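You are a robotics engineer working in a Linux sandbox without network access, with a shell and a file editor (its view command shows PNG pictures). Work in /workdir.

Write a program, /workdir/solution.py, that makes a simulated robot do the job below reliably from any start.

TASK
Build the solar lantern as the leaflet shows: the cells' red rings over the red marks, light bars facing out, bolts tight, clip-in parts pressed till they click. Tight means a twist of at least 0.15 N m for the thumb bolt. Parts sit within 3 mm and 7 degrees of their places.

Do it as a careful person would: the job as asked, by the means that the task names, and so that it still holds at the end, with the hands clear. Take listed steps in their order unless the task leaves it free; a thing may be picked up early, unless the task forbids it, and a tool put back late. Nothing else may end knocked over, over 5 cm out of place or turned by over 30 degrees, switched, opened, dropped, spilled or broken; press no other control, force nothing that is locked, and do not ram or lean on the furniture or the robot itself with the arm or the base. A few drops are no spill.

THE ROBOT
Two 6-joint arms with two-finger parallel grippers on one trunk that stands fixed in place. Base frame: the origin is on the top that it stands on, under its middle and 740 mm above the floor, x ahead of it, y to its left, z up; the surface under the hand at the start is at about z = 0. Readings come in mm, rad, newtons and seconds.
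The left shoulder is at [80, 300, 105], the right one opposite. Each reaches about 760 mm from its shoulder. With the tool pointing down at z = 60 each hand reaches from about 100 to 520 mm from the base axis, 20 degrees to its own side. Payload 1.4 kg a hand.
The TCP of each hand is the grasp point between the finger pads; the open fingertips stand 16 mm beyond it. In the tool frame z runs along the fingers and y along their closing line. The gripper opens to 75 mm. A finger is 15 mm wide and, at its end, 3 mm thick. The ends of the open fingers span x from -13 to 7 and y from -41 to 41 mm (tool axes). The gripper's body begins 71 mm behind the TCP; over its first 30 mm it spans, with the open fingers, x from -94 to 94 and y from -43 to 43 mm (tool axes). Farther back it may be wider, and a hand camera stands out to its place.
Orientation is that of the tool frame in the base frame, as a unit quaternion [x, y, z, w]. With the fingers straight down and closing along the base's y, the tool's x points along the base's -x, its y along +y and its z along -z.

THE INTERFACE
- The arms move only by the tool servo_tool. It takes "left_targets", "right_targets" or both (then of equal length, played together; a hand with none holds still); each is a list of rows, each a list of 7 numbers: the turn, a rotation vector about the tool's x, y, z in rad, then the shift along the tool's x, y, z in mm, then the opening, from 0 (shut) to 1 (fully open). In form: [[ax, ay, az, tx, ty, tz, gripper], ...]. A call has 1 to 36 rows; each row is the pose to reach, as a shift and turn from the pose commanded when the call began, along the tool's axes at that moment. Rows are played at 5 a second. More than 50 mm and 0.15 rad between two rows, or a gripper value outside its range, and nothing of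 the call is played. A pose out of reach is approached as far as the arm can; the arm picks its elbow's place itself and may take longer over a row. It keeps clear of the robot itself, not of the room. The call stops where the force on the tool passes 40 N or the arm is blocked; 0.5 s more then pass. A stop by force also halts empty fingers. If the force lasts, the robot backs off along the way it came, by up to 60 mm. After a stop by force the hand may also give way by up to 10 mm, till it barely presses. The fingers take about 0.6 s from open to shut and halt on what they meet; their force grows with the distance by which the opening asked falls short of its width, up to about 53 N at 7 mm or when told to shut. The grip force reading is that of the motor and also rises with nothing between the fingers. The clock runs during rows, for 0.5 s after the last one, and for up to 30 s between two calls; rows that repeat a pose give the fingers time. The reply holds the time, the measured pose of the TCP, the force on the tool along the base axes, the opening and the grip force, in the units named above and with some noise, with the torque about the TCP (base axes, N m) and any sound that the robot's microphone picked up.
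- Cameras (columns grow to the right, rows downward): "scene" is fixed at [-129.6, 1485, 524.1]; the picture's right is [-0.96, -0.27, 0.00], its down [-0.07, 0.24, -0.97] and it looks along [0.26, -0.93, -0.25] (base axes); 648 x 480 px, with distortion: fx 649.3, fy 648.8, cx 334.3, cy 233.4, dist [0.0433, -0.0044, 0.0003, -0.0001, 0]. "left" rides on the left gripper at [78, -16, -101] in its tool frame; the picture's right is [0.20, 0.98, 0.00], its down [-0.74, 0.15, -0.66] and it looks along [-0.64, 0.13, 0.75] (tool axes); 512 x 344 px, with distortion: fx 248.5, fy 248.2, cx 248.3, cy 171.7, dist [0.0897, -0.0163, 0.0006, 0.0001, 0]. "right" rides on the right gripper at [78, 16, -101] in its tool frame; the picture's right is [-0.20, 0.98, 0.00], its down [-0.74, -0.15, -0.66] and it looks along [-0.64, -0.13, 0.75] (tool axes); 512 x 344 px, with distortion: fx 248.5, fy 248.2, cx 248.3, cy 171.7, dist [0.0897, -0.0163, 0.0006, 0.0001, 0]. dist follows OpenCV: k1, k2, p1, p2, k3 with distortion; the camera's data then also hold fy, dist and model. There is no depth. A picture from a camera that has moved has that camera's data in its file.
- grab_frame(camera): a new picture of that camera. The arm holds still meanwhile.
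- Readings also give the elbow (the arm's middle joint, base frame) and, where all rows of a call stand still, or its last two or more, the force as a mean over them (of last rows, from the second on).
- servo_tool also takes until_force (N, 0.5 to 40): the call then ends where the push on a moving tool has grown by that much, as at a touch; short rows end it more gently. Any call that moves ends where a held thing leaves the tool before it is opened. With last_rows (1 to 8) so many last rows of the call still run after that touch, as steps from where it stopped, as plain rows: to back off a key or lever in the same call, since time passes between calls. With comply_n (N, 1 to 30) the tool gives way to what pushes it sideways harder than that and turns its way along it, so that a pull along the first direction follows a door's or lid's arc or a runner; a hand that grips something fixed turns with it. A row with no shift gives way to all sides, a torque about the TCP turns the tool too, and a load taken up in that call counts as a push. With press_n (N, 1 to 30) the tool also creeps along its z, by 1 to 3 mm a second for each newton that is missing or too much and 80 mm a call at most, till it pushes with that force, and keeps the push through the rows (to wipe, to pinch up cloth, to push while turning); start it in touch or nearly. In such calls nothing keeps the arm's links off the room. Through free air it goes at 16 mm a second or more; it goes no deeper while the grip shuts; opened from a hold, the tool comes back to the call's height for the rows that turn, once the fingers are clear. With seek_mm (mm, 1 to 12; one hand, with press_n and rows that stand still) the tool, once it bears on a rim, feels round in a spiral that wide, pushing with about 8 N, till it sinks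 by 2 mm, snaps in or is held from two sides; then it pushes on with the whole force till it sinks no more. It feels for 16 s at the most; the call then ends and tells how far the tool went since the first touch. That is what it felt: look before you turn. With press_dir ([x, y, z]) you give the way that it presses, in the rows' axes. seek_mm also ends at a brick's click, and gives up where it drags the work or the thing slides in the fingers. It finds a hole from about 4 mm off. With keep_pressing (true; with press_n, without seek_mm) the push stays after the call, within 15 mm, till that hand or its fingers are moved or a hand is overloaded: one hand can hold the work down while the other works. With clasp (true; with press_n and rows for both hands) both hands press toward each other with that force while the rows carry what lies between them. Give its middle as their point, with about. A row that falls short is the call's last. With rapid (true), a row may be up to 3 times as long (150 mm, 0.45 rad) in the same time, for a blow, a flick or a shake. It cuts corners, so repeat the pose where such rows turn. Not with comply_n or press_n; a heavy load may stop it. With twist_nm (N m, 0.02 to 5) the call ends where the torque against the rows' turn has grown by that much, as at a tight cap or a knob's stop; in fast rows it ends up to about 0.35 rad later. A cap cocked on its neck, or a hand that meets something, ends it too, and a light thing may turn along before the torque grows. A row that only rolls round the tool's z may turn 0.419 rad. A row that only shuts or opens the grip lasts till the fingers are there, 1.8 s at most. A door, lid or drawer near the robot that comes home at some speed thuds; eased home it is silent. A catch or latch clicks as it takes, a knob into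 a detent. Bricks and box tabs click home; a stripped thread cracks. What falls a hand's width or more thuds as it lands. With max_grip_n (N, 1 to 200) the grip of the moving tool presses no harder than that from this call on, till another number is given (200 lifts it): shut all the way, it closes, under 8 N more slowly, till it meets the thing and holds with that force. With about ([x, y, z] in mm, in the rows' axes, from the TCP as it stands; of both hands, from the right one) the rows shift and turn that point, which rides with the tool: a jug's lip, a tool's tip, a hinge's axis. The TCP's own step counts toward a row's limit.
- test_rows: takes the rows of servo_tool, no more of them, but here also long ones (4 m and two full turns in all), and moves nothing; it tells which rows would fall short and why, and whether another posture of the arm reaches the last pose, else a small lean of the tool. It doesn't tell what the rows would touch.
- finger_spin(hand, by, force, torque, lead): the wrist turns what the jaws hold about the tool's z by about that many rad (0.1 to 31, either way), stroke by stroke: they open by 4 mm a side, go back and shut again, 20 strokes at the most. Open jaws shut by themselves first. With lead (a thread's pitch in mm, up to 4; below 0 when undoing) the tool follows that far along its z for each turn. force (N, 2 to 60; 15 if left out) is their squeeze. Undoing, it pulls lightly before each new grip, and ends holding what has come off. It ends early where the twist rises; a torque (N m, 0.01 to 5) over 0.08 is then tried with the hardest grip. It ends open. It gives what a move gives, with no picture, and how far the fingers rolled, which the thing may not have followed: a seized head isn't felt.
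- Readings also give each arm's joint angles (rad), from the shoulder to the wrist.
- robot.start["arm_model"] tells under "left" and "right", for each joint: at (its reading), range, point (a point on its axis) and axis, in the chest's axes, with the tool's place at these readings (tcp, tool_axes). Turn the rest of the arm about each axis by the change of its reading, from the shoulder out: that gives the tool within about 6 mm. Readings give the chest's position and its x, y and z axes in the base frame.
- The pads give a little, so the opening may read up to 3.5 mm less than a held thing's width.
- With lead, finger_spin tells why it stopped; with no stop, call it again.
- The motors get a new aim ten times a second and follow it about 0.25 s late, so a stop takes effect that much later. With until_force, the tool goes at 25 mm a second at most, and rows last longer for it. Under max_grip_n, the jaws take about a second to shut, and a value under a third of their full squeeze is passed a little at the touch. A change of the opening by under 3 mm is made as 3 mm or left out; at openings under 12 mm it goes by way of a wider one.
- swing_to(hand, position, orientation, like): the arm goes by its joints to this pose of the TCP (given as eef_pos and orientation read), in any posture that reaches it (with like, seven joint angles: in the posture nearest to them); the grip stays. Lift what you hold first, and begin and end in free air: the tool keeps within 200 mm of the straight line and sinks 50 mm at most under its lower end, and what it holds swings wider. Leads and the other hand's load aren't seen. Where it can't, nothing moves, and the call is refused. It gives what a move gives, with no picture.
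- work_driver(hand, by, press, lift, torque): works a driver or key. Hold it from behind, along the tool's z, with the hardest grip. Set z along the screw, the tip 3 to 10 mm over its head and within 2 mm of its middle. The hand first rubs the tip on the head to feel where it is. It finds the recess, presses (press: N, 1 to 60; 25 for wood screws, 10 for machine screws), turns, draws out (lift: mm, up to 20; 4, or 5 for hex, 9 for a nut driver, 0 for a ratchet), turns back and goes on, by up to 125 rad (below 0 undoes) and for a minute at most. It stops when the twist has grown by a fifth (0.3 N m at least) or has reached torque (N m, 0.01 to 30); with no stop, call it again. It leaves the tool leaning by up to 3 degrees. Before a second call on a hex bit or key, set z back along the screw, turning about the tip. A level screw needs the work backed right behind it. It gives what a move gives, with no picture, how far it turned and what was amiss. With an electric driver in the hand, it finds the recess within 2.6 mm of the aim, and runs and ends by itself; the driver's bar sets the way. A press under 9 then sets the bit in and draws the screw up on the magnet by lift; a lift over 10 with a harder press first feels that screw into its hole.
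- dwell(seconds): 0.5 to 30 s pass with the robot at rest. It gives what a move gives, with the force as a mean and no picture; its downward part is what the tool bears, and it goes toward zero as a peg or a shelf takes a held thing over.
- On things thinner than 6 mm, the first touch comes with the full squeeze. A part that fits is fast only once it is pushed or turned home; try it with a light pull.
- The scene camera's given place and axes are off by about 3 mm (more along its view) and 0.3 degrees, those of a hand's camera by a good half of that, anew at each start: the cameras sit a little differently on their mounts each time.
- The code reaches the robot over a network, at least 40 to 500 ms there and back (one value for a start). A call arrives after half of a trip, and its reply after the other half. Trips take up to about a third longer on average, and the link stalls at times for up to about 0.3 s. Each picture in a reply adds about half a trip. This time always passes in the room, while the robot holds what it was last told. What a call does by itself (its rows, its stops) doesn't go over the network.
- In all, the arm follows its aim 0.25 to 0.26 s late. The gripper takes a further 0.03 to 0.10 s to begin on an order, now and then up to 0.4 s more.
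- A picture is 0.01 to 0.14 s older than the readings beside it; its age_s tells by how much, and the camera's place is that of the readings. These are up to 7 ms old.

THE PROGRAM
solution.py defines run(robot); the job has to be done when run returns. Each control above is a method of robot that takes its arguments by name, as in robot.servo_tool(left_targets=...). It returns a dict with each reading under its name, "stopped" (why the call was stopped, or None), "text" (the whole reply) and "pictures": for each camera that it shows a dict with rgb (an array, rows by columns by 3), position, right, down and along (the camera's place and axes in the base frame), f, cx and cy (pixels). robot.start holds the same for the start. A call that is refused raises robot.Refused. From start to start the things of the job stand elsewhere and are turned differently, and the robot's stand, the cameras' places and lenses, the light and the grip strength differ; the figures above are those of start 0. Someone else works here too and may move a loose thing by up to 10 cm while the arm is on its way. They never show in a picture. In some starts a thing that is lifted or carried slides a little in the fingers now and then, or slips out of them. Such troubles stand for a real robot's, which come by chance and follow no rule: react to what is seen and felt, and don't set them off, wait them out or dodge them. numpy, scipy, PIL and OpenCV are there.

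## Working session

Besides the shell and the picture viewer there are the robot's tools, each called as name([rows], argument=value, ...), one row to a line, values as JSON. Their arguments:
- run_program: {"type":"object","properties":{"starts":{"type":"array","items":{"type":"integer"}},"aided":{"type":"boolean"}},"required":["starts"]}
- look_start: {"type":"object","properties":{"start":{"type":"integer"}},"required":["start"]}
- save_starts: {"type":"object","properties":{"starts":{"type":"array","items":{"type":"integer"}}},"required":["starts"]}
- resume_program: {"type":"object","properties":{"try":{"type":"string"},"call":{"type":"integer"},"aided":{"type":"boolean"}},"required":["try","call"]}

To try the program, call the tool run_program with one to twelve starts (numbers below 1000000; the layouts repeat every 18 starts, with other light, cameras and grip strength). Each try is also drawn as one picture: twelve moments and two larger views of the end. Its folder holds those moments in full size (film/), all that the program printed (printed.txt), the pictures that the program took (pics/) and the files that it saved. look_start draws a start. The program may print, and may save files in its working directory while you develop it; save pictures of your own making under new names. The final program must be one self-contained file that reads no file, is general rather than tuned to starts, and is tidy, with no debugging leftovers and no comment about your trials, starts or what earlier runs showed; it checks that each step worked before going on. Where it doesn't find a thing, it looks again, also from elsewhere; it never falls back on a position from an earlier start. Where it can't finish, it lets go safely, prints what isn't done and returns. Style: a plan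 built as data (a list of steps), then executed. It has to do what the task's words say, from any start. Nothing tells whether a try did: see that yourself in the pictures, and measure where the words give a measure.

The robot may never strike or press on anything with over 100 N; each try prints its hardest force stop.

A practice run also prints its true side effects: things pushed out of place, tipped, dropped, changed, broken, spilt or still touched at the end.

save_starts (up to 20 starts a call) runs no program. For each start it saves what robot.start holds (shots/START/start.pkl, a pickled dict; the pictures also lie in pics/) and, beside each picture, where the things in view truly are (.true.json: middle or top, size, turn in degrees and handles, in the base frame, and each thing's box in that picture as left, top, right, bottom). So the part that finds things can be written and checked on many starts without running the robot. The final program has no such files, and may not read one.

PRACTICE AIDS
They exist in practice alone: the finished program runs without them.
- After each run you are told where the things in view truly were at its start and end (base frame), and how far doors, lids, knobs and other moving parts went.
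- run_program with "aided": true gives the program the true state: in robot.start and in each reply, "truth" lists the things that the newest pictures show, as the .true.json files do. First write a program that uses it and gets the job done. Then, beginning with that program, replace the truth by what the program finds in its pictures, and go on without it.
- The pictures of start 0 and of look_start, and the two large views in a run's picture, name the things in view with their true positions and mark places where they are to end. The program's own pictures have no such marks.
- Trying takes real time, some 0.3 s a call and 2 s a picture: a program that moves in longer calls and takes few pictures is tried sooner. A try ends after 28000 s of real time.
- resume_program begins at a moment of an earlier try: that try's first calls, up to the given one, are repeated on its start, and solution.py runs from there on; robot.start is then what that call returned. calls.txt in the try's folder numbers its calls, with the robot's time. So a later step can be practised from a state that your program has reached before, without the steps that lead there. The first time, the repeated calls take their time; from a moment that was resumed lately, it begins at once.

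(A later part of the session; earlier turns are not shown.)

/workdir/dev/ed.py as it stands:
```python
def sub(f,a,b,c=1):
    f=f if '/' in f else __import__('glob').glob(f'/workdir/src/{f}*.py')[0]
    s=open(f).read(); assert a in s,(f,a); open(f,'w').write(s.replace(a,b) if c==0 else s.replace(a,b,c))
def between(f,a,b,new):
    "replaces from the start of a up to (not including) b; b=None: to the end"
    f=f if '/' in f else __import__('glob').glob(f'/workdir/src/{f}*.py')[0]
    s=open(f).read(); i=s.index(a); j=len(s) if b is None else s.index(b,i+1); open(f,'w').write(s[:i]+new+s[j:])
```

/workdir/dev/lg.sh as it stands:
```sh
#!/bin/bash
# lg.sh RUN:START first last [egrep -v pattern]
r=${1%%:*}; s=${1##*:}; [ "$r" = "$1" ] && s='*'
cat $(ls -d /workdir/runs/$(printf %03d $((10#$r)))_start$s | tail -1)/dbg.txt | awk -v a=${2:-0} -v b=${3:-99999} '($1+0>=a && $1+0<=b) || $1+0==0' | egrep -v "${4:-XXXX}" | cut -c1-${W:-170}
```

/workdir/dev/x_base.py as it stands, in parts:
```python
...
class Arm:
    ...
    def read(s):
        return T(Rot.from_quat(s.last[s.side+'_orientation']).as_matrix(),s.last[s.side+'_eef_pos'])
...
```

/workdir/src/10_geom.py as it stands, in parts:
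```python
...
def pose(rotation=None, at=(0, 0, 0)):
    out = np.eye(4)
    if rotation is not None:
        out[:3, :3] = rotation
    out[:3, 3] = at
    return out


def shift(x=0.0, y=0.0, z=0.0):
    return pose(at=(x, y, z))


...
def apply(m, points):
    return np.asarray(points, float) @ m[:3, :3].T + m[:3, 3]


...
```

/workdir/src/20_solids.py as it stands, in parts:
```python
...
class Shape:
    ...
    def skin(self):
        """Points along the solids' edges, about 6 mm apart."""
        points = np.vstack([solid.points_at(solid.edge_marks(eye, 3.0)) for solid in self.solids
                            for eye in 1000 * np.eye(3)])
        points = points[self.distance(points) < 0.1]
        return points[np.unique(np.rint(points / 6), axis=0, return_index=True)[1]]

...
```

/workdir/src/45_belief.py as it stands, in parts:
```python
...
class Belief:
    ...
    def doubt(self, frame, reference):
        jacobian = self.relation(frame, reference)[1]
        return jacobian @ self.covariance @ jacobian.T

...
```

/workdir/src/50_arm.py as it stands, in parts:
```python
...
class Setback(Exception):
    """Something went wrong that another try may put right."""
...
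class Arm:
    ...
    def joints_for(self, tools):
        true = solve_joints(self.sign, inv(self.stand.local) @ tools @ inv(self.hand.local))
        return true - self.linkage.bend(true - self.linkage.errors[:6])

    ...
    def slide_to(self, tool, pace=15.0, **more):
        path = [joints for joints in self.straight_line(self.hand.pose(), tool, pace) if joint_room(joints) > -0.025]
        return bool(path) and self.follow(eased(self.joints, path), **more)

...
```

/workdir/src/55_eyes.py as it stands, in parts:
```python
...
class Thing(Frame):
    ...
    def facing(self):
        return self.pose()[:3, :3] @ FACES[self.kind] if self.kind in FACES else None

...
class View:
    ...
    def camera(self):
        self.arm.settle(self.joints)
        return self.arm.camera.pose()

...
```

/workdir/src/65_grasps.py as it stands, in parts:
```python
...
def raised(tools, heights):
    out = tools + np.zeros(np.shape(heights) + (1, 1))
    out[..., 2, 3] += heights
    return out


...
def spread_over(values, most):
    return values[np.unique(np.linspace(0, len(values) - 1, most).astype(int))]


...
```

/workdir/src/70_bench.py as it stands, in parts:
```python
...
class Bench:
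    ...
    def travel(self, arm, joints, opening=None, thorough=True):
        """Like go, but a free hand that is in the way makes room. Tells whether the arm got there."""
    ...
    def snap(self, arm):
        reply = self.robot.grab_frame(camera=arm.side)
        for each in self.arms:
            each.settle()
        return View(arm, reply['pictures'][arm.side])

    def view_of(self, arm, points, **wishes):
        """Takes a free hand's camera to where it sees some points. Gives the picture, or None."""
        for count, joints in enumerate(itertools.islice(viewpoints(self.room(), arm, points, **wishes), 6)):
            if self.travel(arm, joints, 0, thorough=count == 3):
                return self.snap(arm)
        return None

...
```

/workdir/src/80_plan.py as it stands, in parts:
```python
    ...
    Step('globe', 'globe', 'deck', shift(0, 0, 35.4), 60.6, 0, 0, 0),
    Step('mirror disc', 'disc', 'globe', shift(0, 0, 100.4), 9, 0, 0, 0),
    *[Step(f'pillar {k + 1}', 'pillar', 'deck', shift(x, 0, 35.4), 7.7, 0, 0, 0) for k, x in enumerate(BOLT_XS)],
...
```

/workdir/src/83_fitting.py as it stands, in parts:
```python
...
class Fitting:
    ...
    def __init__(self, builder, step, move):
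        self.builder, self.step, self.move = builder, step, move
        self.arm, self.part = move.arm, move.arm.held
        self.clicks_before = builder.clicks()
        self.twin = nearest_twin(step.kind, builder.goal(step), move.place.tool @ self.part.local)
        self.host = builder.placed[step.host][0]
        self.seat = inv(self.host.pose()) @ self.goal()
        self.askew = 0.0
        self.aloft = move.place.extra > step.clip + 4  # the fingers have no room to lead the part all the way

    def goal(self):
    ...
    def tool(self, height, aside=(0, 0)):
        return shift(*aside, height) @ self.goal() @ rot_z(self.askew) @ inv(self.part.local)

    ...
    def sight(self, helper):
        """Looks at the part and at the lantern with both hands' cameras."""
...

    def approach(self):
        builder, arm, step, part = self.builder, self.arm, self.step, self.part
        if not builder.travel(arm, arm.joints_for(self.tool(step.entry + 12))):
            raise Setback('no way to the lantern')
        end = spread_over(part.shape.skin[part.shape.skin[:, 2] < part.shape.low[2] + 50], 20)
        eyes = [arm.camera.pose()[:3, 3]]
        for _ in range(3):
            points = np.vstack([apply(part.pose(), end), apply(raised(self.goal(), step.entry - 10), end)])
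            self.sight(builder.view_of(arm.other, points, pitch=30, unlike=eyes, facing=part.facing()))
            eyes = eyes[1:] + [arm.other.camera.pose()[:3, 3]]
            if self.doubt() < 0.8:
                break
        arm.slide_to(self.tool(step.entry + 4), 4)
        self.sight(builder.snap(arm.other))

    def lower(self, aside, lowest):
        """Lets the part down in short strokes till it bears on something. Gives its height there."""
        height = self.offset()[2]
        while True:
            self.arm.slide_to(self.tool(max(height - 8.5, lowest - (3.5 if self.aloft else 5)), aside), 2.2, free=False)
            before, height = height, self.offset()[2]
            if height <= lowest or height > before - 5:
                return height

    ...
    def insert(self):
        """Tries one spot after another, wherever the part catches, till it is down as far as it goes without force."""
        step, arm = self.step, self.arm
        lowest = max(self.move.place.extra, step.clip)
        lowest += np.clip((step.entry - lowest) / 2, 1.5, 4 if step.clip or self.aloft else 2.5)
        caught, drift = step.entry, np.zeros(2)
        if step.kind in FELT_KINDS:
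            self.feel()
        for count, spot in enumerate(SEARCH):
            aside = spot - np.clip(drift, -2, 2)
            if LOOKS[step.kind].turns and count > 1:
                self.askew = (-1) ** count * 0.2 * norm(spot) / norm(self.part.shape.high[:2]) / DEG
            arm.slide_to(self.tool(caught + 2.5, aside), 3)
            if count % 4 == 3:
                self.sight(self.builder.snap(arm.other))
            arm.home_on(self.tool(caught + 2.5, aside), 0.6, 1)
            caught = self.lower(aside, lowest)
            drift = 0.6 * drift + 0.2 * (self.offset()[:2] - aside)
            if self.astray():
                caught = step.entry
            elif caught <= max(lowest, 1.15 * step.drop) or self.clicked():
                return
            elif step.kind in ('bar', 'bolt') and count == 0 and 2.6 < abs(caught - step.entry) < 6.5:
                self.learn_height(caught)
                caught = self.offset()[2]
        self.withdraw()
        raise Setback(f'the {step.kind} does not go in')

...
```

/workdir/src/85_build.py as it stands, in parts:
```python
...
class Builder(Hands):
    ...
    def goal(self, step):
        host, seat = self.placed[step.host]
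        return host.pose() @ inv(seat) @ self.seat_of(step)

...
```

View /tmp/a.png

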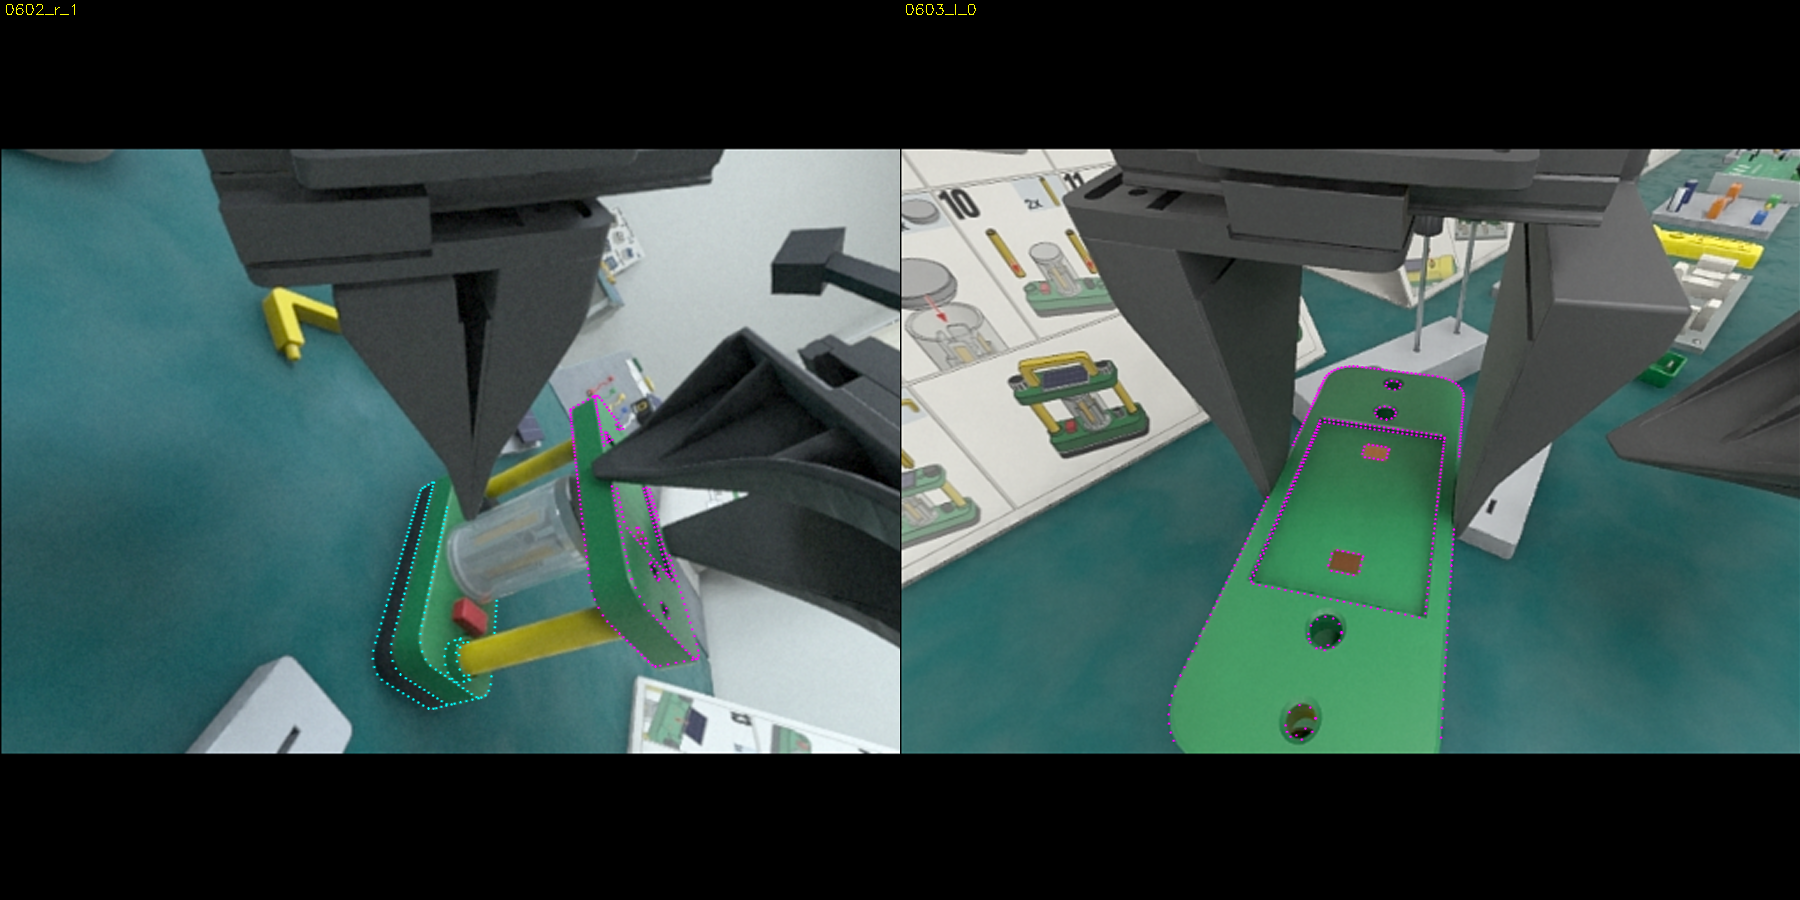

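```bash
cd /workdir && cat src/70_bench.py; sed -n '/^def viewpoints/,$p' src/60_room.py
```

```text
# ---------------------------------------------------------------- looking about and getting about

SURVEY = {  # swivel, radius and roll of each hand for the first look at the bench
    'left': [(45, 230, -50), (15, 290, 0), (30, 290, 50), (15, 230, 50), (-30, 170, -50), (-60, 230, 50), (-45, 290, 100)],
    'right': [(-30, 170, -50), (0, 230, -100), (15, 170, -50), (45, 290, -100), (15, 290, 0), (30, 230, 50), (-15, 170, 100)],
}
LOOSE_KINDS = ('deck', 'foot', 'roof', 'tray', 'pillar rack', 'bar rack', 'handle', 'disc', 'globe', 'core', 'stopper', 'knob')
IN_SEAT, ASKEW = spread_of(0.5, 0.5, 0.4, 0.7, 0.7, 1), spread_of(2, 2, 2, 3, 3, 3)
HALF_TURN = rot_z(180)


class Trouble(Exception):
    """The job cannot go on."""


class Bench:
    """The robot with all that it knows of the bench."""

    def __init__(self, robot):
        self.robot, self.belief, self.clutter = robot, Belief(), Clutter()
        left, right = self.arms = [Arm(robot, self.belief, side) for side in SURVEY]
        left.other, right.other = right, left
        self.things = [Thing(self.belief, kind) for kind in LOOSE_KINDS]
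        for holder in [self.one(kind) for kind in SEATS]:
            for kind, seat in SEATS[holder.kind]:
                self.things.append(Thing(self.belief, kind))
                self.things[-1].put(holder, seat, IN_SEAT)
                self.things[-1].homes = [(holder, seat)]
        for kind, seat in SPARE_SEATS.items():
            self.one(kind).homes = [(self.one('tray'), seat)]
        self.eyes = Eyes(self.belief, self.things)
        self.hazards, self.marks = [], []

    def one(self, kind):
        return next(thing for thing in self.things if thing.kind == kind)

    def family(self, thing):
        """A thing and all that it carries."""
        return [thing] + [each for other in self.things if other.parent is thing for each in self.family(other)]

    def lose(self, thing):
        for each in self.family(thing):
            each.known = False
        thing.lose()

    def room(self, *without):
        room = Room(self.clutter, [(thing.shape, thing.pose()) for thing in self.things
                                   if thing.known and thing not in without])
        room.hazards = self.hazards
        return room

    def load(self, arm):
        return arm.held and np.vstack([skin_balls(thing.shape, inv(arm.hand.pose()) @ thing.pose())
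                                       for thing in self.family(arm.held)])

    @staticmethod
    def rest_posture(arm, swivel=25):
        return posture(arm, -swivel * arm.sign, 210, 200, 20, 0)

    def go(self, arm, joints, opening, thorough):
        """Takes an arm to some joint readings round all that is known. None tells that there is no way."""
        room = self.room(*self.family(arm.held) if arm.held else ())
        route = Router(room, arm, joints, arm.width if arm.held else max(opening, arm.opening), self.load(arm)).find(thorough)
        if route is None:
            return None
        if arm.adrift:
            arm.anchor()
        return arm.follow(arm.joint_line(route), opening) and norm((arm.joints - joints) * SWEEP) < 15

    def park(self, arm, swivel=25):
        rest = self.rest_posture(arm, swivel)
        return norm(arm.joints - rest) > 0.1 and self.go(arm, rest, arm.opening, True) is not None

    def travel(self, arm, joints, opening=None, thorough=True):
        """Like go, but a free hand that is in the way makes room. Tells whether the arm got there."""
        opening = arm.opening if opening is None else opening
        for count in range(3):
            arrived = self.go(arm, joints, opening, thorough and count > 0)
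            if arrived:
                return True
            made_room = not arm.other.held and self.park(arm.other, 60 if count else 25)
            if arrived is None and not made_room and (count or not thorough):
                break
        return False

    def snap(self, arm):
        reply = self.robot.grab_frame(camera=arm.side)
        for each in self.arms:
            each.settle()
        return View(arm, reply['pictures'][arm.side])

    def view_of(self, arm, points, **wishes):
        """Takes a free hand's camera to where it sees some points. Gives the picture, or None."""
        for count, joints in enumerate(itertools.islice(viewpoints(self.room(), arm, points, **wishes), 6)):
            if self.travel(arm, joints, 0, thorough=count == 3):
                return self.snap(arm)
        return None

    def look_over(self):
        """Pictures of the whole bench, before anything is known of it."""
        views = []
        for arm in self.arms:
            arm.anchor()
            arm.follow(arm.joint_line([arm.joints, posture(arm, arm.sign * arm.joints[0] / DEG, 240, 200, 15, 0)]), 0)
        for arm in self.arms:
            for swivel, radius, roll in SURVEY[arm.side]:
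                arm.follow(arm.joint_line([arm.joints, posture(arm, swivel, radius, 200, 15, roll)]))
                views.append(self.snap(arm))
            arm.follow(arm.joint_line([arm.joints, self.rest_posture(arm)]))
        return views

    def survey(self):
        views = self.look_over()
        for arm in self.arms:
            self.eyes.gauge(arm, np.mean([view.picture.rgb for view in views if view.arm is arm], 0), 0, (16, 12, 8, 5, 3))
            self.eyes.gauge(arm, self.robot.start['pictures'][arm.side]['rgb'], self.robot.start[arm.side + '_gripper_width'],
                            (8, 6, 4, 3))
        for kind in LOOSE_KINDS:
            self.find(views, self.one(kind), anyhow=False)
        for view in views:
            self.clutter.note(view, self.things)
        for thing in self.things:
            if thing.known:
                self.read_details(views, thing)
        return views

    def looks_of(self, thing):
        """A lantern shows its topmost plate, and a holder that has been half emptied shows its own grey."""
        family = self.family(thing)
        plates = [each for each in family[1:] if each.looks.paint == 'green']
        if plates:
            spot = apply(inv(thing.pose()) @ plates[-1].pose(), plates[-1].looks.spot)
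            return thing.looks._replace(paint='green', spot=spot, area=5000)
        if len(family) <= len(SEATS.get(thing.kind, ())):
            return thing.looks._replace(paint='grey', spot=thing.shape.high * EZ, area=3.5 * thing.shape.high[:2].prod())
        return thing.looks

    def find(self, views, thing, anyhow):
        """Looks in some pictures for a thing with all that it carries, lying as usual or anyhow."""
        for holder, seat in thing.homes:
            if holder.known:
                before = self.belief.save()
                thing.put(holder, seat, IN_SEAT)
                thing.known = True
                scores = [self.eyes.observe(view, thing, shaken=ASKEW) or 0 for view in self.eyes.best_views(views, thing, 3)]
                if scores and np.mean(scores) > 0.5:
                    return True
                self.belief.restore(before)
        family, own = self.family(thing), (thing.shape, thing.looks)
        thing.looks = self.looks_of(thing)
        thing.shape = Shape(*[solid.moved(inv(thing.pose()) @ each.pose()) for each in family for solid in each.shape.solids])
        for each in family:
            each.known = False
        found = self.eyes.find(views, thing, thing.looks.rests[:None if anyhow else 1], anyhow and len(family) == 1)
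        thing.shape, thing.looks = own
        for each in family:
            each.known = found
        return found

    def search_views(self, near):
        """Pictures of one patch of the bench after another, wherever a lost thing is then the likeliest to be."""
        spots = np.array(list(itertools.product(*[range(low, high, 30) for low, high in BENCH_AREA.T], [22.0])))
        ranges = cdist(spots, [arm.base[:3, 3] for arm in self.arms]).min(1)
        odds = 0.02 * (ranges > 65) * np.exp(-(ranges / 480) ** 4)
        if near is None:
            odds *= np.where(self.clutter.is_bare(spots), 0.2, 1)
        else:
            odds += 1 / (1 + (norm(spots[:, :2] - near[:2]) / 80) ** 2) ** 2
        apart, eyes = cdist(spots, spots), []
        for count in range(24):
            patch = np.flatnonzero(apart[np.argmax(np.exp(-(apart / 90) ** 2) @ odds)] < 125)
            points = spots[self.eyes.dice.choice(patch, 24, p=odds[patch] / odds[patch].sum())]
            odds[patch] *= 0.7
            for arm in sorted(self.arms, key=lambda arm: norm(arm.base[:3, 3] - points.mean(0))):
                view = not arm.held and self.view_of(arm, points, span=min(230 + 25 * count, 290), pitch=58, unlike=eyes[-2:])
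                if view:
                    eyes.append(view.camera()[:3, 3])
                    odds[view.shows(spots, self.room().scene, 20) & (norm(spots - eyes[-1]) < 430)] *= 0.25
                    yield view
                    break

    def locate(self, thing):
        """Looks for a thing from one place after another, and keeps off the places where it may stand."""
        if thing.last_seen is not None:
            height = max((each.pose()[2, 3] - thing.pose()[2, 3] + each.shape.high[2]) for each in self.family(thing))
            self.hazards = [(Shape(rod('dark', 200 + 2 * thing.shape.reach, 0, height)), shift(*thing.last_seen[:2]))]
        views = []
        for view in self.search_views(thing.last_seen):
            views.append(view)
            if not self.find(views[-3:], thing, anyhow=True):
                continue
            points = apply(thing.pose(), spread_over(thing.shape.skin, 30))
            views += filter(None, [self.view_of(view.arm, points, span=210, pitch=48, unlike=[view.camera()[:3, 3]])])
            if self.find(views[-3:], thing, anyhow=True):
                self.read_details(views, thing)
                for each in self.family(thing):
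                    self.clutter.excuse(each)
                break
        self.hazards = []
        return thing.known

    def read_details(self, views, thing):
        """Settles which way round a thing lies, and where the foot has its red marks. Tells whether it was mistaken."""
        if thing.kind == 'deck':
            thing.lead += sum(self.eyes.port_lead(view, thing) for view in self.eyes.best_views(views, thing, 3))
        if thing.kind in ('cell', 'bar'):
            turned, lead = self.eyes.prefer(views, thing, [(thing.shape, UPRIGHT), (thing.shape, HALF_TURN)])
            thing.lead += -lead if turned else lead
        if thing.lead < -0.02:
            thing.turn_about(HALF_TURN)
            thing.lead *= -1
            return True
        if thing.kind == 'foot' and len(self.family(thing)) == 1:
            self.marks = []
            for y in CELL_YS:
                places = [(CELL_X + way * MARK_OFFSET, y) for way in (1, -1)]
                self.marks.append(places[self.eyes.prefer(views, thing, [(foot_shape([xy]), UPRIGHT) for xy in places])[0]])
            thing.shape = foot_shape(self.marks)
        return False
def viewpoints(room, arm, points, span=190, pitch=40, unlike=(), facing=None):
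    """Joint readings from which an arm's camera sees some points well, the best first.

    It should look down on them by about pitch degrees, and from another side than the cameras that are unlike.
    A flat part is best seen aslant, from the side that it is facing."""
    joints = some_postures(arm.sign)
    middle = points.mean(0)
    joints = joints[np.abs(wrap(arm.sign * joints[:, 0] / DEG - yaw_of(pose(np.outer(middle - arm.base[:3, 3], EX))))) < 70]
    cameras = arm.pose_at(joints) @ arm.camera.local
    ahead = (middle - cameras[:, None, :3, 3]) @ cameras[:, :3, :3]
    rows = np.flatnonzero((ahead[:, 0, 2] > 0.75 * norm(ahead[:, 0])) & (norm(ahead[:, 0]) < 2.4 * span))
    joints, eyes = joints[rows], cameras[rows, :3, 3]
    ahead = (points - eyes[:, None]) @ cameras[rows, :3, :3]
    x, y = np.moveaxis(ahead[..., :2] / np.maximum(ahead[..., 2:], 1), -1, 0)
    shown = (np.abs(x) < 0.88) & (np.abs(y) < 0.6) & (np.abs(x) > 0.55 * (y + 0.24))
    toward = unit(eyes - middle)
    costs = (6 * (1 - shown.mean(1)) + 2 * (x ** 2 + y ** 2).mean(1) + 3 * np.abs(np.log(norm(eyes - middle) / span))
             + ((np.arcsin(toward[:, 2]) / DEG - pitch) / 22) ** 2 + norm((joints - arm.joints) * SWEEP) / 900)
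    for eye in unlike:
        costs += 3 * (toward @ unit(eye - middle)) ** 4
    if facing is not None:
        costs += ((np.abs(toward @ facing) - 0.63) / 0.21) ** 2 - 0.8 * np.sign(toward @ facing)
    others = arm.other.balls(arm.other.joints, arm.other.width)
    rows = np.argsort(costs)[:750]
    for batch in np.array_split(rows, 3) if len(rows) > 3 else ():
        batch = batch[arms_apart(arm, joints[batch], arm.opening) > 60]
        batch = batch[room.arm_gaps(arm, joints[batch], arm.opening) > 17][:70]
        for k in batch:
            rays, ranges = unit(points - eyes[k]), norm(points - eyes[k])
            along = np.clip(rays @ (others[:, :3] - eyes[k]).T, 0, ranges[:, None])
            hidden = (norm(eyes[k] + along[..., None] * rays[:, None] - others[:, :3]) < others[:, 3]).any(1)
            hidden |= trace(room.scene, eyes[k], rays)[0] < ranges - 12
            costs[k] += 9 * (hidden & shown[k]).mean()
        yield from joints[batch[np.argsort(costs[batch])][:3]]
```

```bash
cd /workdir && cat src/55_eyes.py
```

```text
# ---------------------------------------------------------------- seeing

BENCH_AREA = np.array([(-50, -520), (660, 760)])
GAUGE_SLACK = spread_of(0.25, 0.25, 0.4, 0, 0, 0)


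def level_doubt(place, across, height, tilt, heading):
    """A covariance in a thing's own axes from deviations along and about the bench's axes."""
    back = adjoint(pose(place[:3, :3].T))
    return back @ spread_of(across, across, height, tilt, tilt, heading) @ back.T


class Thing(Frame):
    def __init__(self, belief, kind):
        super().__init__(belief, None, np.eye(4), np.zeros((6, 6)))
        self.kind, self.shape, self.looks = kind, SHAPES[kind], LOOKS[kind]
        self.known = self.built = self.sought = False
        self.last_seen = None
        self.homes, self.tried = [], []
        self.lead = 0.0  # how much the pictures favour this way round over the other

    def middle(self):
        return apply(self.pose(), self.shape.middle)

    def facing(self):
        return self.pose()[:3, :3] @ FACES[self.kind] if self.kind in FACES else None

    def edge_on(self, eye):
        return self.kind in FACES and abs(self.facing() @ unit(eye - self.middle())) < 0.3

    def has_paint(self, paint):
        nearest = np.argmin([[norm(tint(solid.colour) - tint(np.array(colour))) for colour in PALETTE.values()]
                             for solid in self.shape.solids], 1)
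        return list(PALETTE).index(paint) in nearest

    def lay(self, place, across, heading, propped=False):
        """Puts the thing flat on the bench, or else propped up by something."""
        self.put(None, place, level_doubt(place, across, *((11, 17) if propped else (0.1, 0.12)), heading))
        self.known = True

    def lose(self):
        self.put(None, self.pose(), np.zeros((6, 6)))
        self.known = self.built = self.sought = False
        self.last_seen, self.lead = self.middle(), 0.0


def hand_shapes(tool, width):
    return [(FINGERS[0], tool @ shift(y=-width / 2)), (FINGERS[1], tool @ shift(y=width / 2)), (RAIL, tool)]


class View:
    """A hand camera's picture, with the state of the arms."""

    def __init__(self, arm, data):
        self.arm, self.picture, self.width, self.joints = arm, Picture(data), arm.width, arm.joints
        self.other_arm = arm.other.balls(arm.other.joints, arm.other.width)
        self.other_hand = hand_shapes(arm.other.hand.pose(), arm.other.width)
        for shape, place in hand_shapes(np.eye(4), self.width):
            self.picture.hidden |= self.picture.silhouette(shape, inv(arm.camera.local) @ place, 2)

    def camera(self):
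        self.arm.settle(self.joints)
        return self.arm.camera.pose()

    def scene(self, thing, things):
        """What the camera has before it, with the given thing first."""
        others = [(other.shape, other.pose()) for other in things if other.known and other is not thing]
        return [(thing.shape, thing.pose())] + others + hand_shapes(self.arm.hand.pose(), self.width) + self.other_hand

    def in_sight(self, points, border):
        ahead = apply(inv(self.camera()), points)
        pixels = self.picture.project(ahead)
        return self.picture.shows(pixels, border) & ~self.picture.at(self.picture.hidden, pixels) & (ahead[:, 2] > 0.5 * norm(ahead))

    def shows(self, points, scene, border=4):
        """Which points are in the picture with nothing of a scene before them."""
        eye = self.camera()[:3, 3]
        return self.in_sight(points, border) & (trace(scene, eye, unit(points - eye))[0] > norm(points - eye) - 4)

    def share_in_sight(self, shape, place):
        return self.in_sight(apply(place, shape.skin), 4).mean()


class Eyes:
    def __init__(self, belief, things):
        self.belief, self.things = belief, things
        self.dice = np.random.default_rng(1)

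    def gauge(self, arm, rgb, width, reaches):
        """Finds how a camera sits on its hand by the fingers' outline in its picture."""
        image = cv2.GaussianBlur(np.asarray(rgb, np.float32), (0, 0), 1.0)
        lines = [(np.linspace(a, b, count + 2)[1:-1] + EY * width / 2) * (1, side, 1) for side in (1, -1)
                 for a, b, count in zip(FINGER_EDGE, FINGER_EDGE[1:], (2, 8, 14))]
        points, tangents = np.vstack(lines), np.vstack([np.gradient(line, axis=0) for line in lines])
        given = mount = arm.camera.local
        prior = np.linalg.inv(self.belief.doubt(arm.camera, arm.hand))
        for reach in reaches:
            ahead = apply(inv(mount), points)
            pixels = arm.lens.project(ahead)
            normals = unit(arm.lens.project(ahead + 0.01 * tangents @ mount[:3, :3]) - pixels)[:, ::-1] * (1, -1)
            line = pixels[:, None] + np.arange(-reach, reach + 0.1, TAP)[:, None] * normals[:, None]
            slopes = norm(np.gradient(lookup(image, line, cv2.INTER_CUBIC), axis=1))
            misses = peak_at(slopes, slopes[:, 1:-1].argmax(1) + 1) * TAP - reach
            pull = np.einsum('pak,pk->pa', arm.lens.project(ahead[:, None] - 0.01 * np.eye(3)) - pixels[:, None], normals) * 100
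            jacobian = np.c_[pull, np.cross(ahead, pull)]
            weights = 3 / (1 + (4 * misses / reach) ** 2) ** 2
            information, pull = (jacobian.T * weights) @ jacobian, jacobian.T @ (weights * misses)
            seen = mount @ step_of(np.linalg.solve(information + 1e-3 * prior, pull))
            mount = mount @ step_of(np.linalg.solve(information + prior, pull + prior @ twist_of(inv(mount) @ given)))
        self.belief.learn(arm.camera, arm.hand, seen, information @ np.linalg.inv(np.eye(6) + GAUGE_SLACK @ information))

    def fit(self, view, thing, doubt=None):
        """Fits a thing near its believed place. Gives the fit and a score from 0 to 1; None if it is out of sight."""
        camera = view.camera()
        scene = view.scene(thing, self.things)
        doubt = self.belief.doubt(thing, view.arm.camera) if doubt is None else doubt
        outline = Outline(view.picture, camera, scene, 3.0)
        if len(outline) < 10:
            return None, None
        twist, _ = rough_fit(outline, inv(camera) @ thing.pose(), doubt + self.slack(thing, camera, 1.5), self.dice)
        loose = 9 * doubt + self.slack(thing, camera, 8)
        fit = fine_fit(view.picture, camera, scene, thing.pose() @ step_of(twist), loose)
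        if fit is None:
            return None, None
        scene[0] = thing.shape, fit.place
        shades = (1,) if thing.parent is None else (1, 0.7, 0.45)
        return fit, np.sqrt(fit.edges * likeness(view.picture, camera, scene, shades))

    @staticmethod
    def slack(thing, camera, scale=1.0, depth=1.0):
        """The least doubt that one picture leaves about a thing."""
        toward = apply(inv(thing.pose()), camera[:3, 3]) - thing.shape.middle
        span, along = norm(toward), unit(toward)
        sways = np.cross(np.cross(np.eye(3)[:, None], thing.shape.skin - thing.shape.middle), along).reshape(3, -1)
        floor = spread_of(*[0.0006 * span] * 3, 0.12, 0.12, 0.12)
        floor[3:, 3:] += (0.00042 * span) ** 2 * len(thing.shape.skin) * np.linalg.inv(sways @ sways.T)
        floor[:3, :3] += np.outer(along, along) * (depth * span * (0.002 + 0.0003 * span / thing.shape.reach)) ** 2
        centre = adjoint(shift(*thing.shape.middle))
        return scale ** 2 * centre @ floor @ centre.T

    def accept(self, view, thing, fit, shaken=None):
        """Believes in a fit. If it comes as a surprise, the thing has moved, by no more than shaken allows."""
        camera = view.camera()
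        slack = self.slack(thing, camera, 3, 2) if thing.parent is view.arm.hand else self.slack(thing, camera)
        information = fit.information @ np.linalg.inv(np.eye(6) + slack @ fit.information)
        miss, doubt = twist_of(inv(thing.pose()) @ fit.place), self.belief.doubt(thing, view.arm.camera)

        def surprise(spread):
            return miss @ np.linalg.solve(np.eye(6) + information @ spread, information @ miss)

        if shaken is not None and surprise(doubt) > 30:
            if surprise(doubt + shaken) > 60 or fit.edges * fit.count < 13:
                return False
            thing.loosen(shaken)
        self.belief.learn(thing, view.arm.camera, inv(camera) @ fit.place, information)
        return True

    def observe(self, view, thing, least=0.5, shaken=None):
        """Takes in what a picture shows of a thing. Gives the score, or None if the thing is out of sight."""
        if view.share_in_sight(thing.shape, thing.pose()) < 0.15 or thing.edge_on(view.camera()[:3, 3]):
            return None
        fit, score = self.fit(view, thing)
        if shaken is not None and fit and score < 0.6:
            other_fit, other_score = self.fit(view, thing, self.belief.doubt(thing, view.arm.camera) + shaken)
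            if other_fit and other_score > score + 0.08:
                fit, score = other_fit, other_score
        if fit and score >= least and not self.accept(view, thing, fit, shaken):
            return least - 0.05
        return score

    def seeds(self, view, thing, height, propped):
        """Patches of a thing's telling colour that no known thing explains: (merit, view, point)."""
        picture, camera, looks = view.picture, view.camera(), thing.looks
        mask = picture.painted(looks.paint) & ~picture.hidden
        for other in self.things:
            if other.known and (other.has_paint(looks.paint) or not (propped or other.kind == 'handle')):
                mask &= ~picture.silhouette(other.shape, inv(camera) @ other.pose(), 2)
        mask = cv2.morphologyEx(mask.astype(np.uint8), cv2.MORPH_CLOSE, np.ones((3, 3)))
        _, _, stats, centres = cv2.connectedComponentsWithStats(cv2.morphologyEx(mask, cv2.MORPH_OPEN, np.ones((2, 2))))
        if len(centres) < 2:
            return []
        ahead = picture.rays(centres[1:])
        rays = ahead @ camera[:3, :3].T
        span = (camera[2, 3] - height) / np.maximum(-rays[:, 2], 0.01)
        points = camera[:3, 3] + rays * span[:, None]
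        areas = stats[1:, cv2.CC_STAT_AREA] * (span / picture.focal[0]) ** 2 * ahead[:, 2] ** 3
        misfit = np.abs(np.log(areas / looks.area))
        valid = (misfit < 1.3) & (span < 620) & ((points[:, :2] > BENCH_AREA[0]) & (points[:, :2] < BENCH_AREA[1])).all(1)
        seeds, own, bench = [], picture.painted(looks.paint), picture.painted('table')
        for k in np.flatnonzero(valid):
            left, top, width, depth = stats[k + 1, :4] + (-5, -5, 10, 10)
            around = np.s_[max(top, 0):top + depth, max(left, 0):left + width]
            on_bench = bench[around].sum() / max(1, (~own[around]).sum())
            seeds.append((2 * on_bench - misfit[k] - span[k] / 300, view, points[k]))
        return seeds

    def guess(self, view, thing, rest, point, propped):
        """Tries a thing in every heading with its telling colour at a point. Gives the best (score, fit)."""
        camera, looks = view.camera(), thing.looks
        upright = rest[2, 2] ** 2 > 0.9
        circle = 360 if not upright else 360 // looks.turns if looks.turns else 1
        trials = []
        for heading in range(0, circle, 30):
            place = rot_z(heading) @ rest
            place[:2, 3] = point[:2] - apply(place, looks.spot)[:2]
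            thing.lay(place, 100, 12 if circle > 1 else 0.1, propped)
            doubt = self.belief.doubt(thing, view.arm.camera)
            ray = unit(apply(inv(place), camera[:3, 3]) - looks.spot)
            bearing = (np.eye(3) - np.outer(ray, ray)) @ adjoint(inv(shift(*looks.spot)))[:3]
            noise = np.eye(3) * (2 + 0.15 * thing.shape.reach) ** 2
            doubt -= doubt @ bearing.T @ np.linalg.solve(bearing @ doubt @ bearing.T + noise, bearing @ doubt)
            outline = Outline(view.picture, camera, view.scene(thing, ()), 4.0)
            if len(outline) >= 8:
                twist, merit = rough_fit(outline, inv(camera) @ place, doubt, self.dice)
                trials.append((merit, place, twist, doubt))
        best = 0.0, None, None
        for _, place, twist, doubt in sorted(trials, key=lambda trial: -trial[0])[:3]:
            thing.local = place @ step_of(twist)
            fit, score = self.fit(view, thing, 0.06 * doubt)
            if fit and score > best[0] and view.share_in_sight(thing.shape, fit.place) > 0.55:
                best = score, fit, place
        thing.known = False
        return best

    def has_room(self, thing):
        """Whether a thing can be where it is believed to be, not sunk in the bench or in another thing."""
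        skin = apply(thing.pose(), thing.shape.skin)
        depths = [other.shape.distance(apply(inv(other.pose()), skin)) for other in self.things
                  if other.known and other is not thing]
        return np.mean(np.min([skin[:, 2] + 4] + depths, 0) < -1) < 0.12

    def adopt(self, views, view, thing, fit, place, propped):
        """Believes in a fit, and gives the thing's scores in the other pictures that show it."""
        guess = rot_z(yaw_of(fit.place @ inv(place))) @ place
        guess[:2, 3] = fit.place[:2, 3]
        thing.lay(fit.place if propped else guess, 60, 20, propped)
        self.accept(view, thing, fit)
        scores = []
        for other in views:
            span = norm(other.camera()[:3, 3] - thing.middle())
            if other is not view and span < 520 and other.share_in_sight(thing.shape, thing.pose()) > 0.6:
                scores.append(self.observe(other, thing))
        return [score for score in scores if score is not None]

    def find(self, views, thing, rests, anyhow):
        """Looks in the pictures for a thing that lies on the bench in one of some ways, or anyhow near those."""
        thing.known = False
        best, before = (0.58, None, None), self.belief.save()
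        for propped in (False, True) if anyhow else (False,):
            lays = [shift(z=thing.shape.floor(rest) + 10 * propped) @ rest for rest in rests]
            seeds = [(*seed, lay) for lay in lays for view in views
                     for seed in self.seeds(view, thing, apply(lay, thing.looks.spot)[2], propped)]
            tried = []
            for _, view, point, lay in sorted(seeds, key=lambda seed: -seed[0]):
                repeats = sum(norm(point - other) < 25 for other, way in tried if way is lay)
                if best[0] > 0.7 + 0.04 * anyhow and (propped or repeats or norm(point - best[2]) > 25):
                    continue
                if repeats >= 2 or len(tried) >= (4 if propped else 14) * len(rests):
                    continue
                tried.append((point, lay))
                score, fit, place = self.guess(view, thing, lay, point, propped)
                scores = [score] + (self.adopt(views, view, thing, fit, place, propped) if score > 0.58 else [])
                merit = (sum(scores) + 0.3) / (len(scores) + 0.6) - 0.04 * propped - 0.02 * (lay is not lays[0])
                if merit > best[0] and self.has_room(thing):
                    best = merit, self.belief.save(), point
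                self.belief.restore(before)
        if best[1]:
            self.belief.restore(best[1])
        return thing.known

    def prefer(self, views, thing, options):
        """Picks the (shape, turn) that the pictures show among look-alikes. Gives its number and its lead."""
        errors = np.zeros(len(options))
        for view in self.best_views(views, thing, 3):
            fit, score = self.fit(view, thing)
            if not fit or score < 0.4:
                continue
            picture, camera, others = view.picture, view.camera(), view.scene(thing, self.things)[1:]
            pixels = pixels_around(picture, thing.shape, inv(camera) @ fit.place, 5000)
            tints = np.array([tint(expected_colours(picture, camera, [(shape, fit.place @ way)] + others, pixels)[0])
                              for shape, way in options])
            telling = norm(tints - tints.mean(0)).max(0) > 0.07
            misses = norm(tints - picture.at(picture.tints, pixels))[:, telling]
            errors += np.minimum(misses, 0.8).sum(1) / (telling.sum() + 10)
        order = np.argsort(errors)
        return order[0], errors[order[1]] - errors[order[0]]

    def port_lead(self, view, deck):
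        """How much a picture favours the deck's lying as believed: the port is wider than the hole at its other end."""
        fit, score = self.fit(view, deck)
        if not fit or score < 0.4:
            return 0.0
        camera, lead = view.camera(), 0.0
        scene = [(deck.shape, fit.place)] + view.scene(deck, self.things)[1:]
        for end in (-1, 1):
            points = apply(fit.place, np.array([(38 * end + x, y, 20.5) for y in (-5.2, 5.2, -9.5, 9.5) for x in (-1.2, 0, 1.2)]))
            toward = camera[:3, 3] - points.mean(0)
            if view.shows(points, scene).all() and unit(toward) @ fit.place[:3, 2] > 0.45:
                pixels = view.picture.project(apply(inv(camera), points))
                inside, beside = np.log(lookup(view.picture.rgb, pixels.reshape(2, -1, 2)) + 32)
                lead -= end * np.clip(norm(inside - beside).mean() - 0.25, -0.25, 0.25) * min(1, 200 / norm(toward))
        return lead

    @staticmethod
    def best_views(views, thing, count):
        shares = [(view.share_in_sight(thing.shape, thing.pose()), view) for view in views]
        shares = [(norm(view.camera()[:3, 3] - thing.middle()) / share, view) for share, view in shares
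                  if share > 0.5 and not thing.edge_on(view.camera()[:3, 3])]
        return [view for span, view in sorted(shares, key=lambda pair: pair[0])[:count] if span < 600]
```

```bash
cd /workdir && python3 - <<'E'
exec(open('dev/ed.py').read())
between('83',"    def approach(self):","    def lower(self",'''    def sight_anew(self):
        """Like sight, with the other hand's camera at a place unlike its last ones."""
        part, helper = self.part, self.arm.other
        end = spread_over(part.shape.skin[part.shape.skin[:, 2] < part.shape.low[2] + 50], 20)
        points = np.vstack([apply(part.pose(), end), apply(raised(self.goal(), self.step.entry - 10), end)])
        unlike = self.eyes[-2:] or [self.arm.camera.pose()[:3, 3]]
        view = self.builder.view_of(helper, points, pitch=30, unlike=unlike, facing=part.facing())
        self.eyes.append(helper.camera.pose()[:3, 3])
        self.sight(view)

    def approach(self):
        builder, arm, entry = self.builder, self.arm, self.step.entry
        if not builder.travel(arm, arm.joints_for(self.tool(entry + 12))):
            raise Setback('no way to the lantern')
        for _ in range(3):
            self.sight_anew()
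            if self.doubt() < 0.8:
                break
        arm.slide_to(self.tool(entry + 4), 4)
        self.sight(builder.snap(arm.other))

''')
sub('83',"""        self.askew = 0.0
""","""        self.askew = 0.0
        self.eyes = builder.begun[step.name].eyes if step.name in builder.begun else []  # where the other hand looked from
""")
sub('83',"""            if count % 4 == 3:
                self.sight(self.builder.snap(arm.other))
""","""            if count % 4 == 3:
                self.sight_anew()
""")
sub('80',"shift(0, 0, 100.4), 9, 0, 0, 0)","shift(0, 0, 100.4), 9, 0, 4, 0)")
E
W=200 dev/lg.sh 29:23 122 150; W=200 dev/lg.sh 29:23 385 470
```

```text
124 see l tray 0.73 [-0.9 -1.3 0.8 -0.2 0.1 0.1]; board 0.77 [-0.1 -0.1 -0.1 0. -0.8 1.8]
134 see l tray 0.73; board 0.78 [-0.7 0.2 0. -0.2 -0.3 2.2]
134 SETBACK the fingers did not get hold of the board
134 STATE before dimmer board t=558 cpu=140 mb=385
134 take board left c12.8 w13 | lean 24 x0 o31 c4.7 | lean 24 x0 o19 c4.8 true [288.0, 327.0, 37.0] yaw -83.0 tilt 0 (belief [284.1 330.9 37.4] -81) on foot [-288.8 423.5  37. ]
136 see l tray 0.75; board 0.76
142 see l board 0.72
142 held w 12.0 true [287.0, 328.0, 59.0] yaw -81.0 tilt 2 (belief [283.9 330.6 59.8] -80) on foot [-290.2 423.6  59. ]
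143 NO TRAVEL right
143 NO TRAVEL right
146 see l foot 0.72 [-0.9 -0.7 1.4 0.1 -0. -0.2]; board 0.56
145 see r foot 0.70 [1.6 0.7 -0.4 -0.  0. -0.8]; board 0.69 [-0.1 1.3 -0.7 -5.4 -0.9 0.5]
149 see l foot 0.71; board 0.54
148 see r foot 0.71; board 0.69
149 insert doubt 0.59
387 peck [0. 0.] -> [-0.3 4.2 31.8 0.7 0.6 -0.3] lowest 18.67
390 peck [0.1 1. ] -> [-0.  1.4 33.8 0.2 0.9 0. ] lowest 18.67
394 peck [0.5 -0. ] -> [-1.8 -1.7 16.4 -0.2 0.3 1.4] lowest 18.67
397 see l deck 0.80; core 0.82; bar 0.59
396 see r foot 0.74; deck 0.82; core 0.91; bar 0.52 [0.2 0.7 -0.2 1.4 -0.3 0.6]
399 peck [0.5 1.1] -> [-0.7 -1.6 15.9 -0.  0.4 -2. ] lowest 18.67
403 peck [-1.4 0.1] -> [1.2 1.3 13.3 -0.3 -0.4 2.1] lowest 18.67
403 release [1.2 1.3 13.3 -0.3 -0.4 2.1]
407 see l deck 0.77; core 0.75; bar 0.60 [-0.2 -2.4 -10.9  3.7  0.4  0.2]
408 see r foot 0.69; deck 0.81; core 0.87; bar 0.61
408 misfit [0.73 -7.67]  true [250.0, -168.0, 61.0] yaw 139.0 tilt 13 (belief [244.4 -170.8  59.7] 138) on foot [0.3 19.8 61. ]
411 see l foot 0.12; deck 0.70 [-1.3 -1.  0.5 -0.1 0. -0.4]; core 0.73; bar 0.33
413 see r foot 0.66 [4. -0.8 1.9 0.3 0.3 0.8]; deck 0.73 [-1.6 0.2 -0.7 0. -0.3 -0.3]; core 0.80
415 see l foot 0.39; deck 0.74 [-0.8 -0.2 0.4 -0.1 0. -0.3]; core 0.69; bar 0.54 [-3.2 -3.6 -9.3 3.3 4.7 0.5]
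415 misfit [5.59 -6.04]  true [250.0, -168.0, 61.0] yaw 139.0 tilt 13 (belief [247.4 -172.6  61.7] 139) on foot [0.3 19.8 61. ]
415 SETBACK the bar is not in its place
415 STATE before light bar 3 t=906 cpu=204 mb=385
415 LOCATE bar [247.4 -172.6  61.7] true [250.0, -168.0, 61.0] yaw 139.0 tilt 13 (belief [247.4 -172.6  61.7] 139) on foot [0.3 19.8 61. ]
421 find bar True true [365.0, -168.0, 29.0] yaw -102.0 tilt 0 (belief [550.7 -288.4  1.5] 1) on foot [88.4 93.8 29. ] [0. 1. -0.]
423 find bar True true [250.0, -168.0, 61.0] yaw 139.0 tilt 13 (belief [243. -171.7  70.7] 138) on foot [0.3 19.8 61. ] [0. 0. 1.]
423 misfit [0.63 -0.02]  true [250.0, -168.0, 61.0] yaw 139.0 tilt 13 (belief [243. -171.7  70.7] 138) on foot [0.3 19.8 61. ]
424 see l deck 0.79; core 0.75; bar 0.42 [-2.6 0.3 0.6 -1.4 0.9 -0.4]
427 see l foot 0.67; deck 0.73; core 0.64; bar 0.15
429 see r foot 0.78 [1.3 -0.7 0.3 0. -0.1 -0.3]; deck 0.77 [-0.5 -0.5 0.7 0.1 -0.2 0.1]; core 0.85; bar 0.29
429 misfit [2.33 0.44]  true [250.0, -168.0, 61.0] yaw 139.0 tilt 13 (belief [245.1 -173.9  71.2] 139) on foot [0.3 19.8 61. ]
431 see l foot 0.00; deck 0.69 [-1.1 -0.7 0.5 -0.1 0.1 -0.5]; core 0.74; bar 0.32
433 see r foot 0.74; deck 0.81; core 0.92; bar 0.62 [1.9 -1.6 -8.8 0.9 0.9 4.3]
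433 misfit [1.81 -6.05]  true [250.0, -168.0, 61.0] yaw 139.0 tilt 13 (belief [242.3 -170.9  62.1] 142) on foot [0.3 19.8 61. ]
433 SETBACK the bar is not in its place
433 STATE before light bar 3 t=940 cpu=217 mb=385
433 LOCATE bar [242.3 -170.9  62.1] true [250.0, -168.0, 61.0] yaw 139.0 tilt 13 (belief [242.3 -170.9  62.1] 142) on foot [0.3 19.8 61. ]
435 find bar True true [250.0, -168.0, 61.0] yaw 139.0 tilt 13 (belief [239.6 -174.9  65.5] 136) on foot [0.3 19.8 61. ] [-0.1 -0.  1. ]
437 find bar True true [250.0, -168.0, 61.0] yaw 139.0 tilt 13 (belief [243.2 -172.2  63.4] 141) on foot [0.3 19.8 61. ] [-0. -0. 1.]
437 lead bar 0.04 False 
437 take bar right c9.1 w3 | lean 8 x0 o21 c1.8 | lean 6 x0 o15 c1.5 true [250.0, -168.0, 61.0] yaw 139.0 tilt 13 (belief [243.2 -172.2  63.4] 141) on foot [0.3 19.8 61. ]
440 lead bar 0.04 False 
447 held w 1.8 true [251.0, -167.0, 124.0] yaw 142.0 tilt 3 (belief [248.9 -165.8 126.4] 141) on foot [0.4 21.3 124. ]
451 see r deck 0.63 [0.3 -1.4 0.4 0.1 0.1 -0.1]; core 0.77
450 see l foot 0.35; deck 0.79 [-1.4 -0.5 0.1 -0.  0.1 -0.2]; core 0.74; bar 0.67 [0.3 -0.4 -0.4 0. -1.6 0.4]
454 see r deck 0.66; core 0.78
453 see l foot 0.49 [0.1 1.7 0.  0. -0.  0.1]; deck 0.75 [1.  0.6 0.1 -0. -0.1 0.1]; core 0.73; bar 0.69 [-4. -0.1 -1.8 -0.1 -0.3 0.4]
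457 see r deck 0.66 [-1.2 -1.3 -0.1 0.1 0.1 -0.1]; core 0.79
456 see l foot 0.36; deck 0.74 [0.2 -1.2 0.1 -0. -0. -0.1]; core 0.74; bar 0.68 [3.5 -0.1 2.4 -0.1 -0.4 0.3]
460 see r deck 0.68 [-0.8 1.8 0.1 0.1 0.  0.2]; core 0.73
459 see l foot 0.38; deck 0.80 [0.4 -1.1 0.2 -0.  0. -0.3]; core 0.68; bar 0.68
460 insert doubt 1.34
466 peck [0. 0.] -> [0. -1.  1.9 -0.2 -0.  0. ] lowest 2.50
466 release [0. -1.  1.9 -0.2 -0.  0. ]
470 see r deck 0.65 [-0.8 0.8 0. -0. -0.1 0.1]; core 0.73 [-0.3 0.1 -0.1 -0.1 0.2 -1.5]
```

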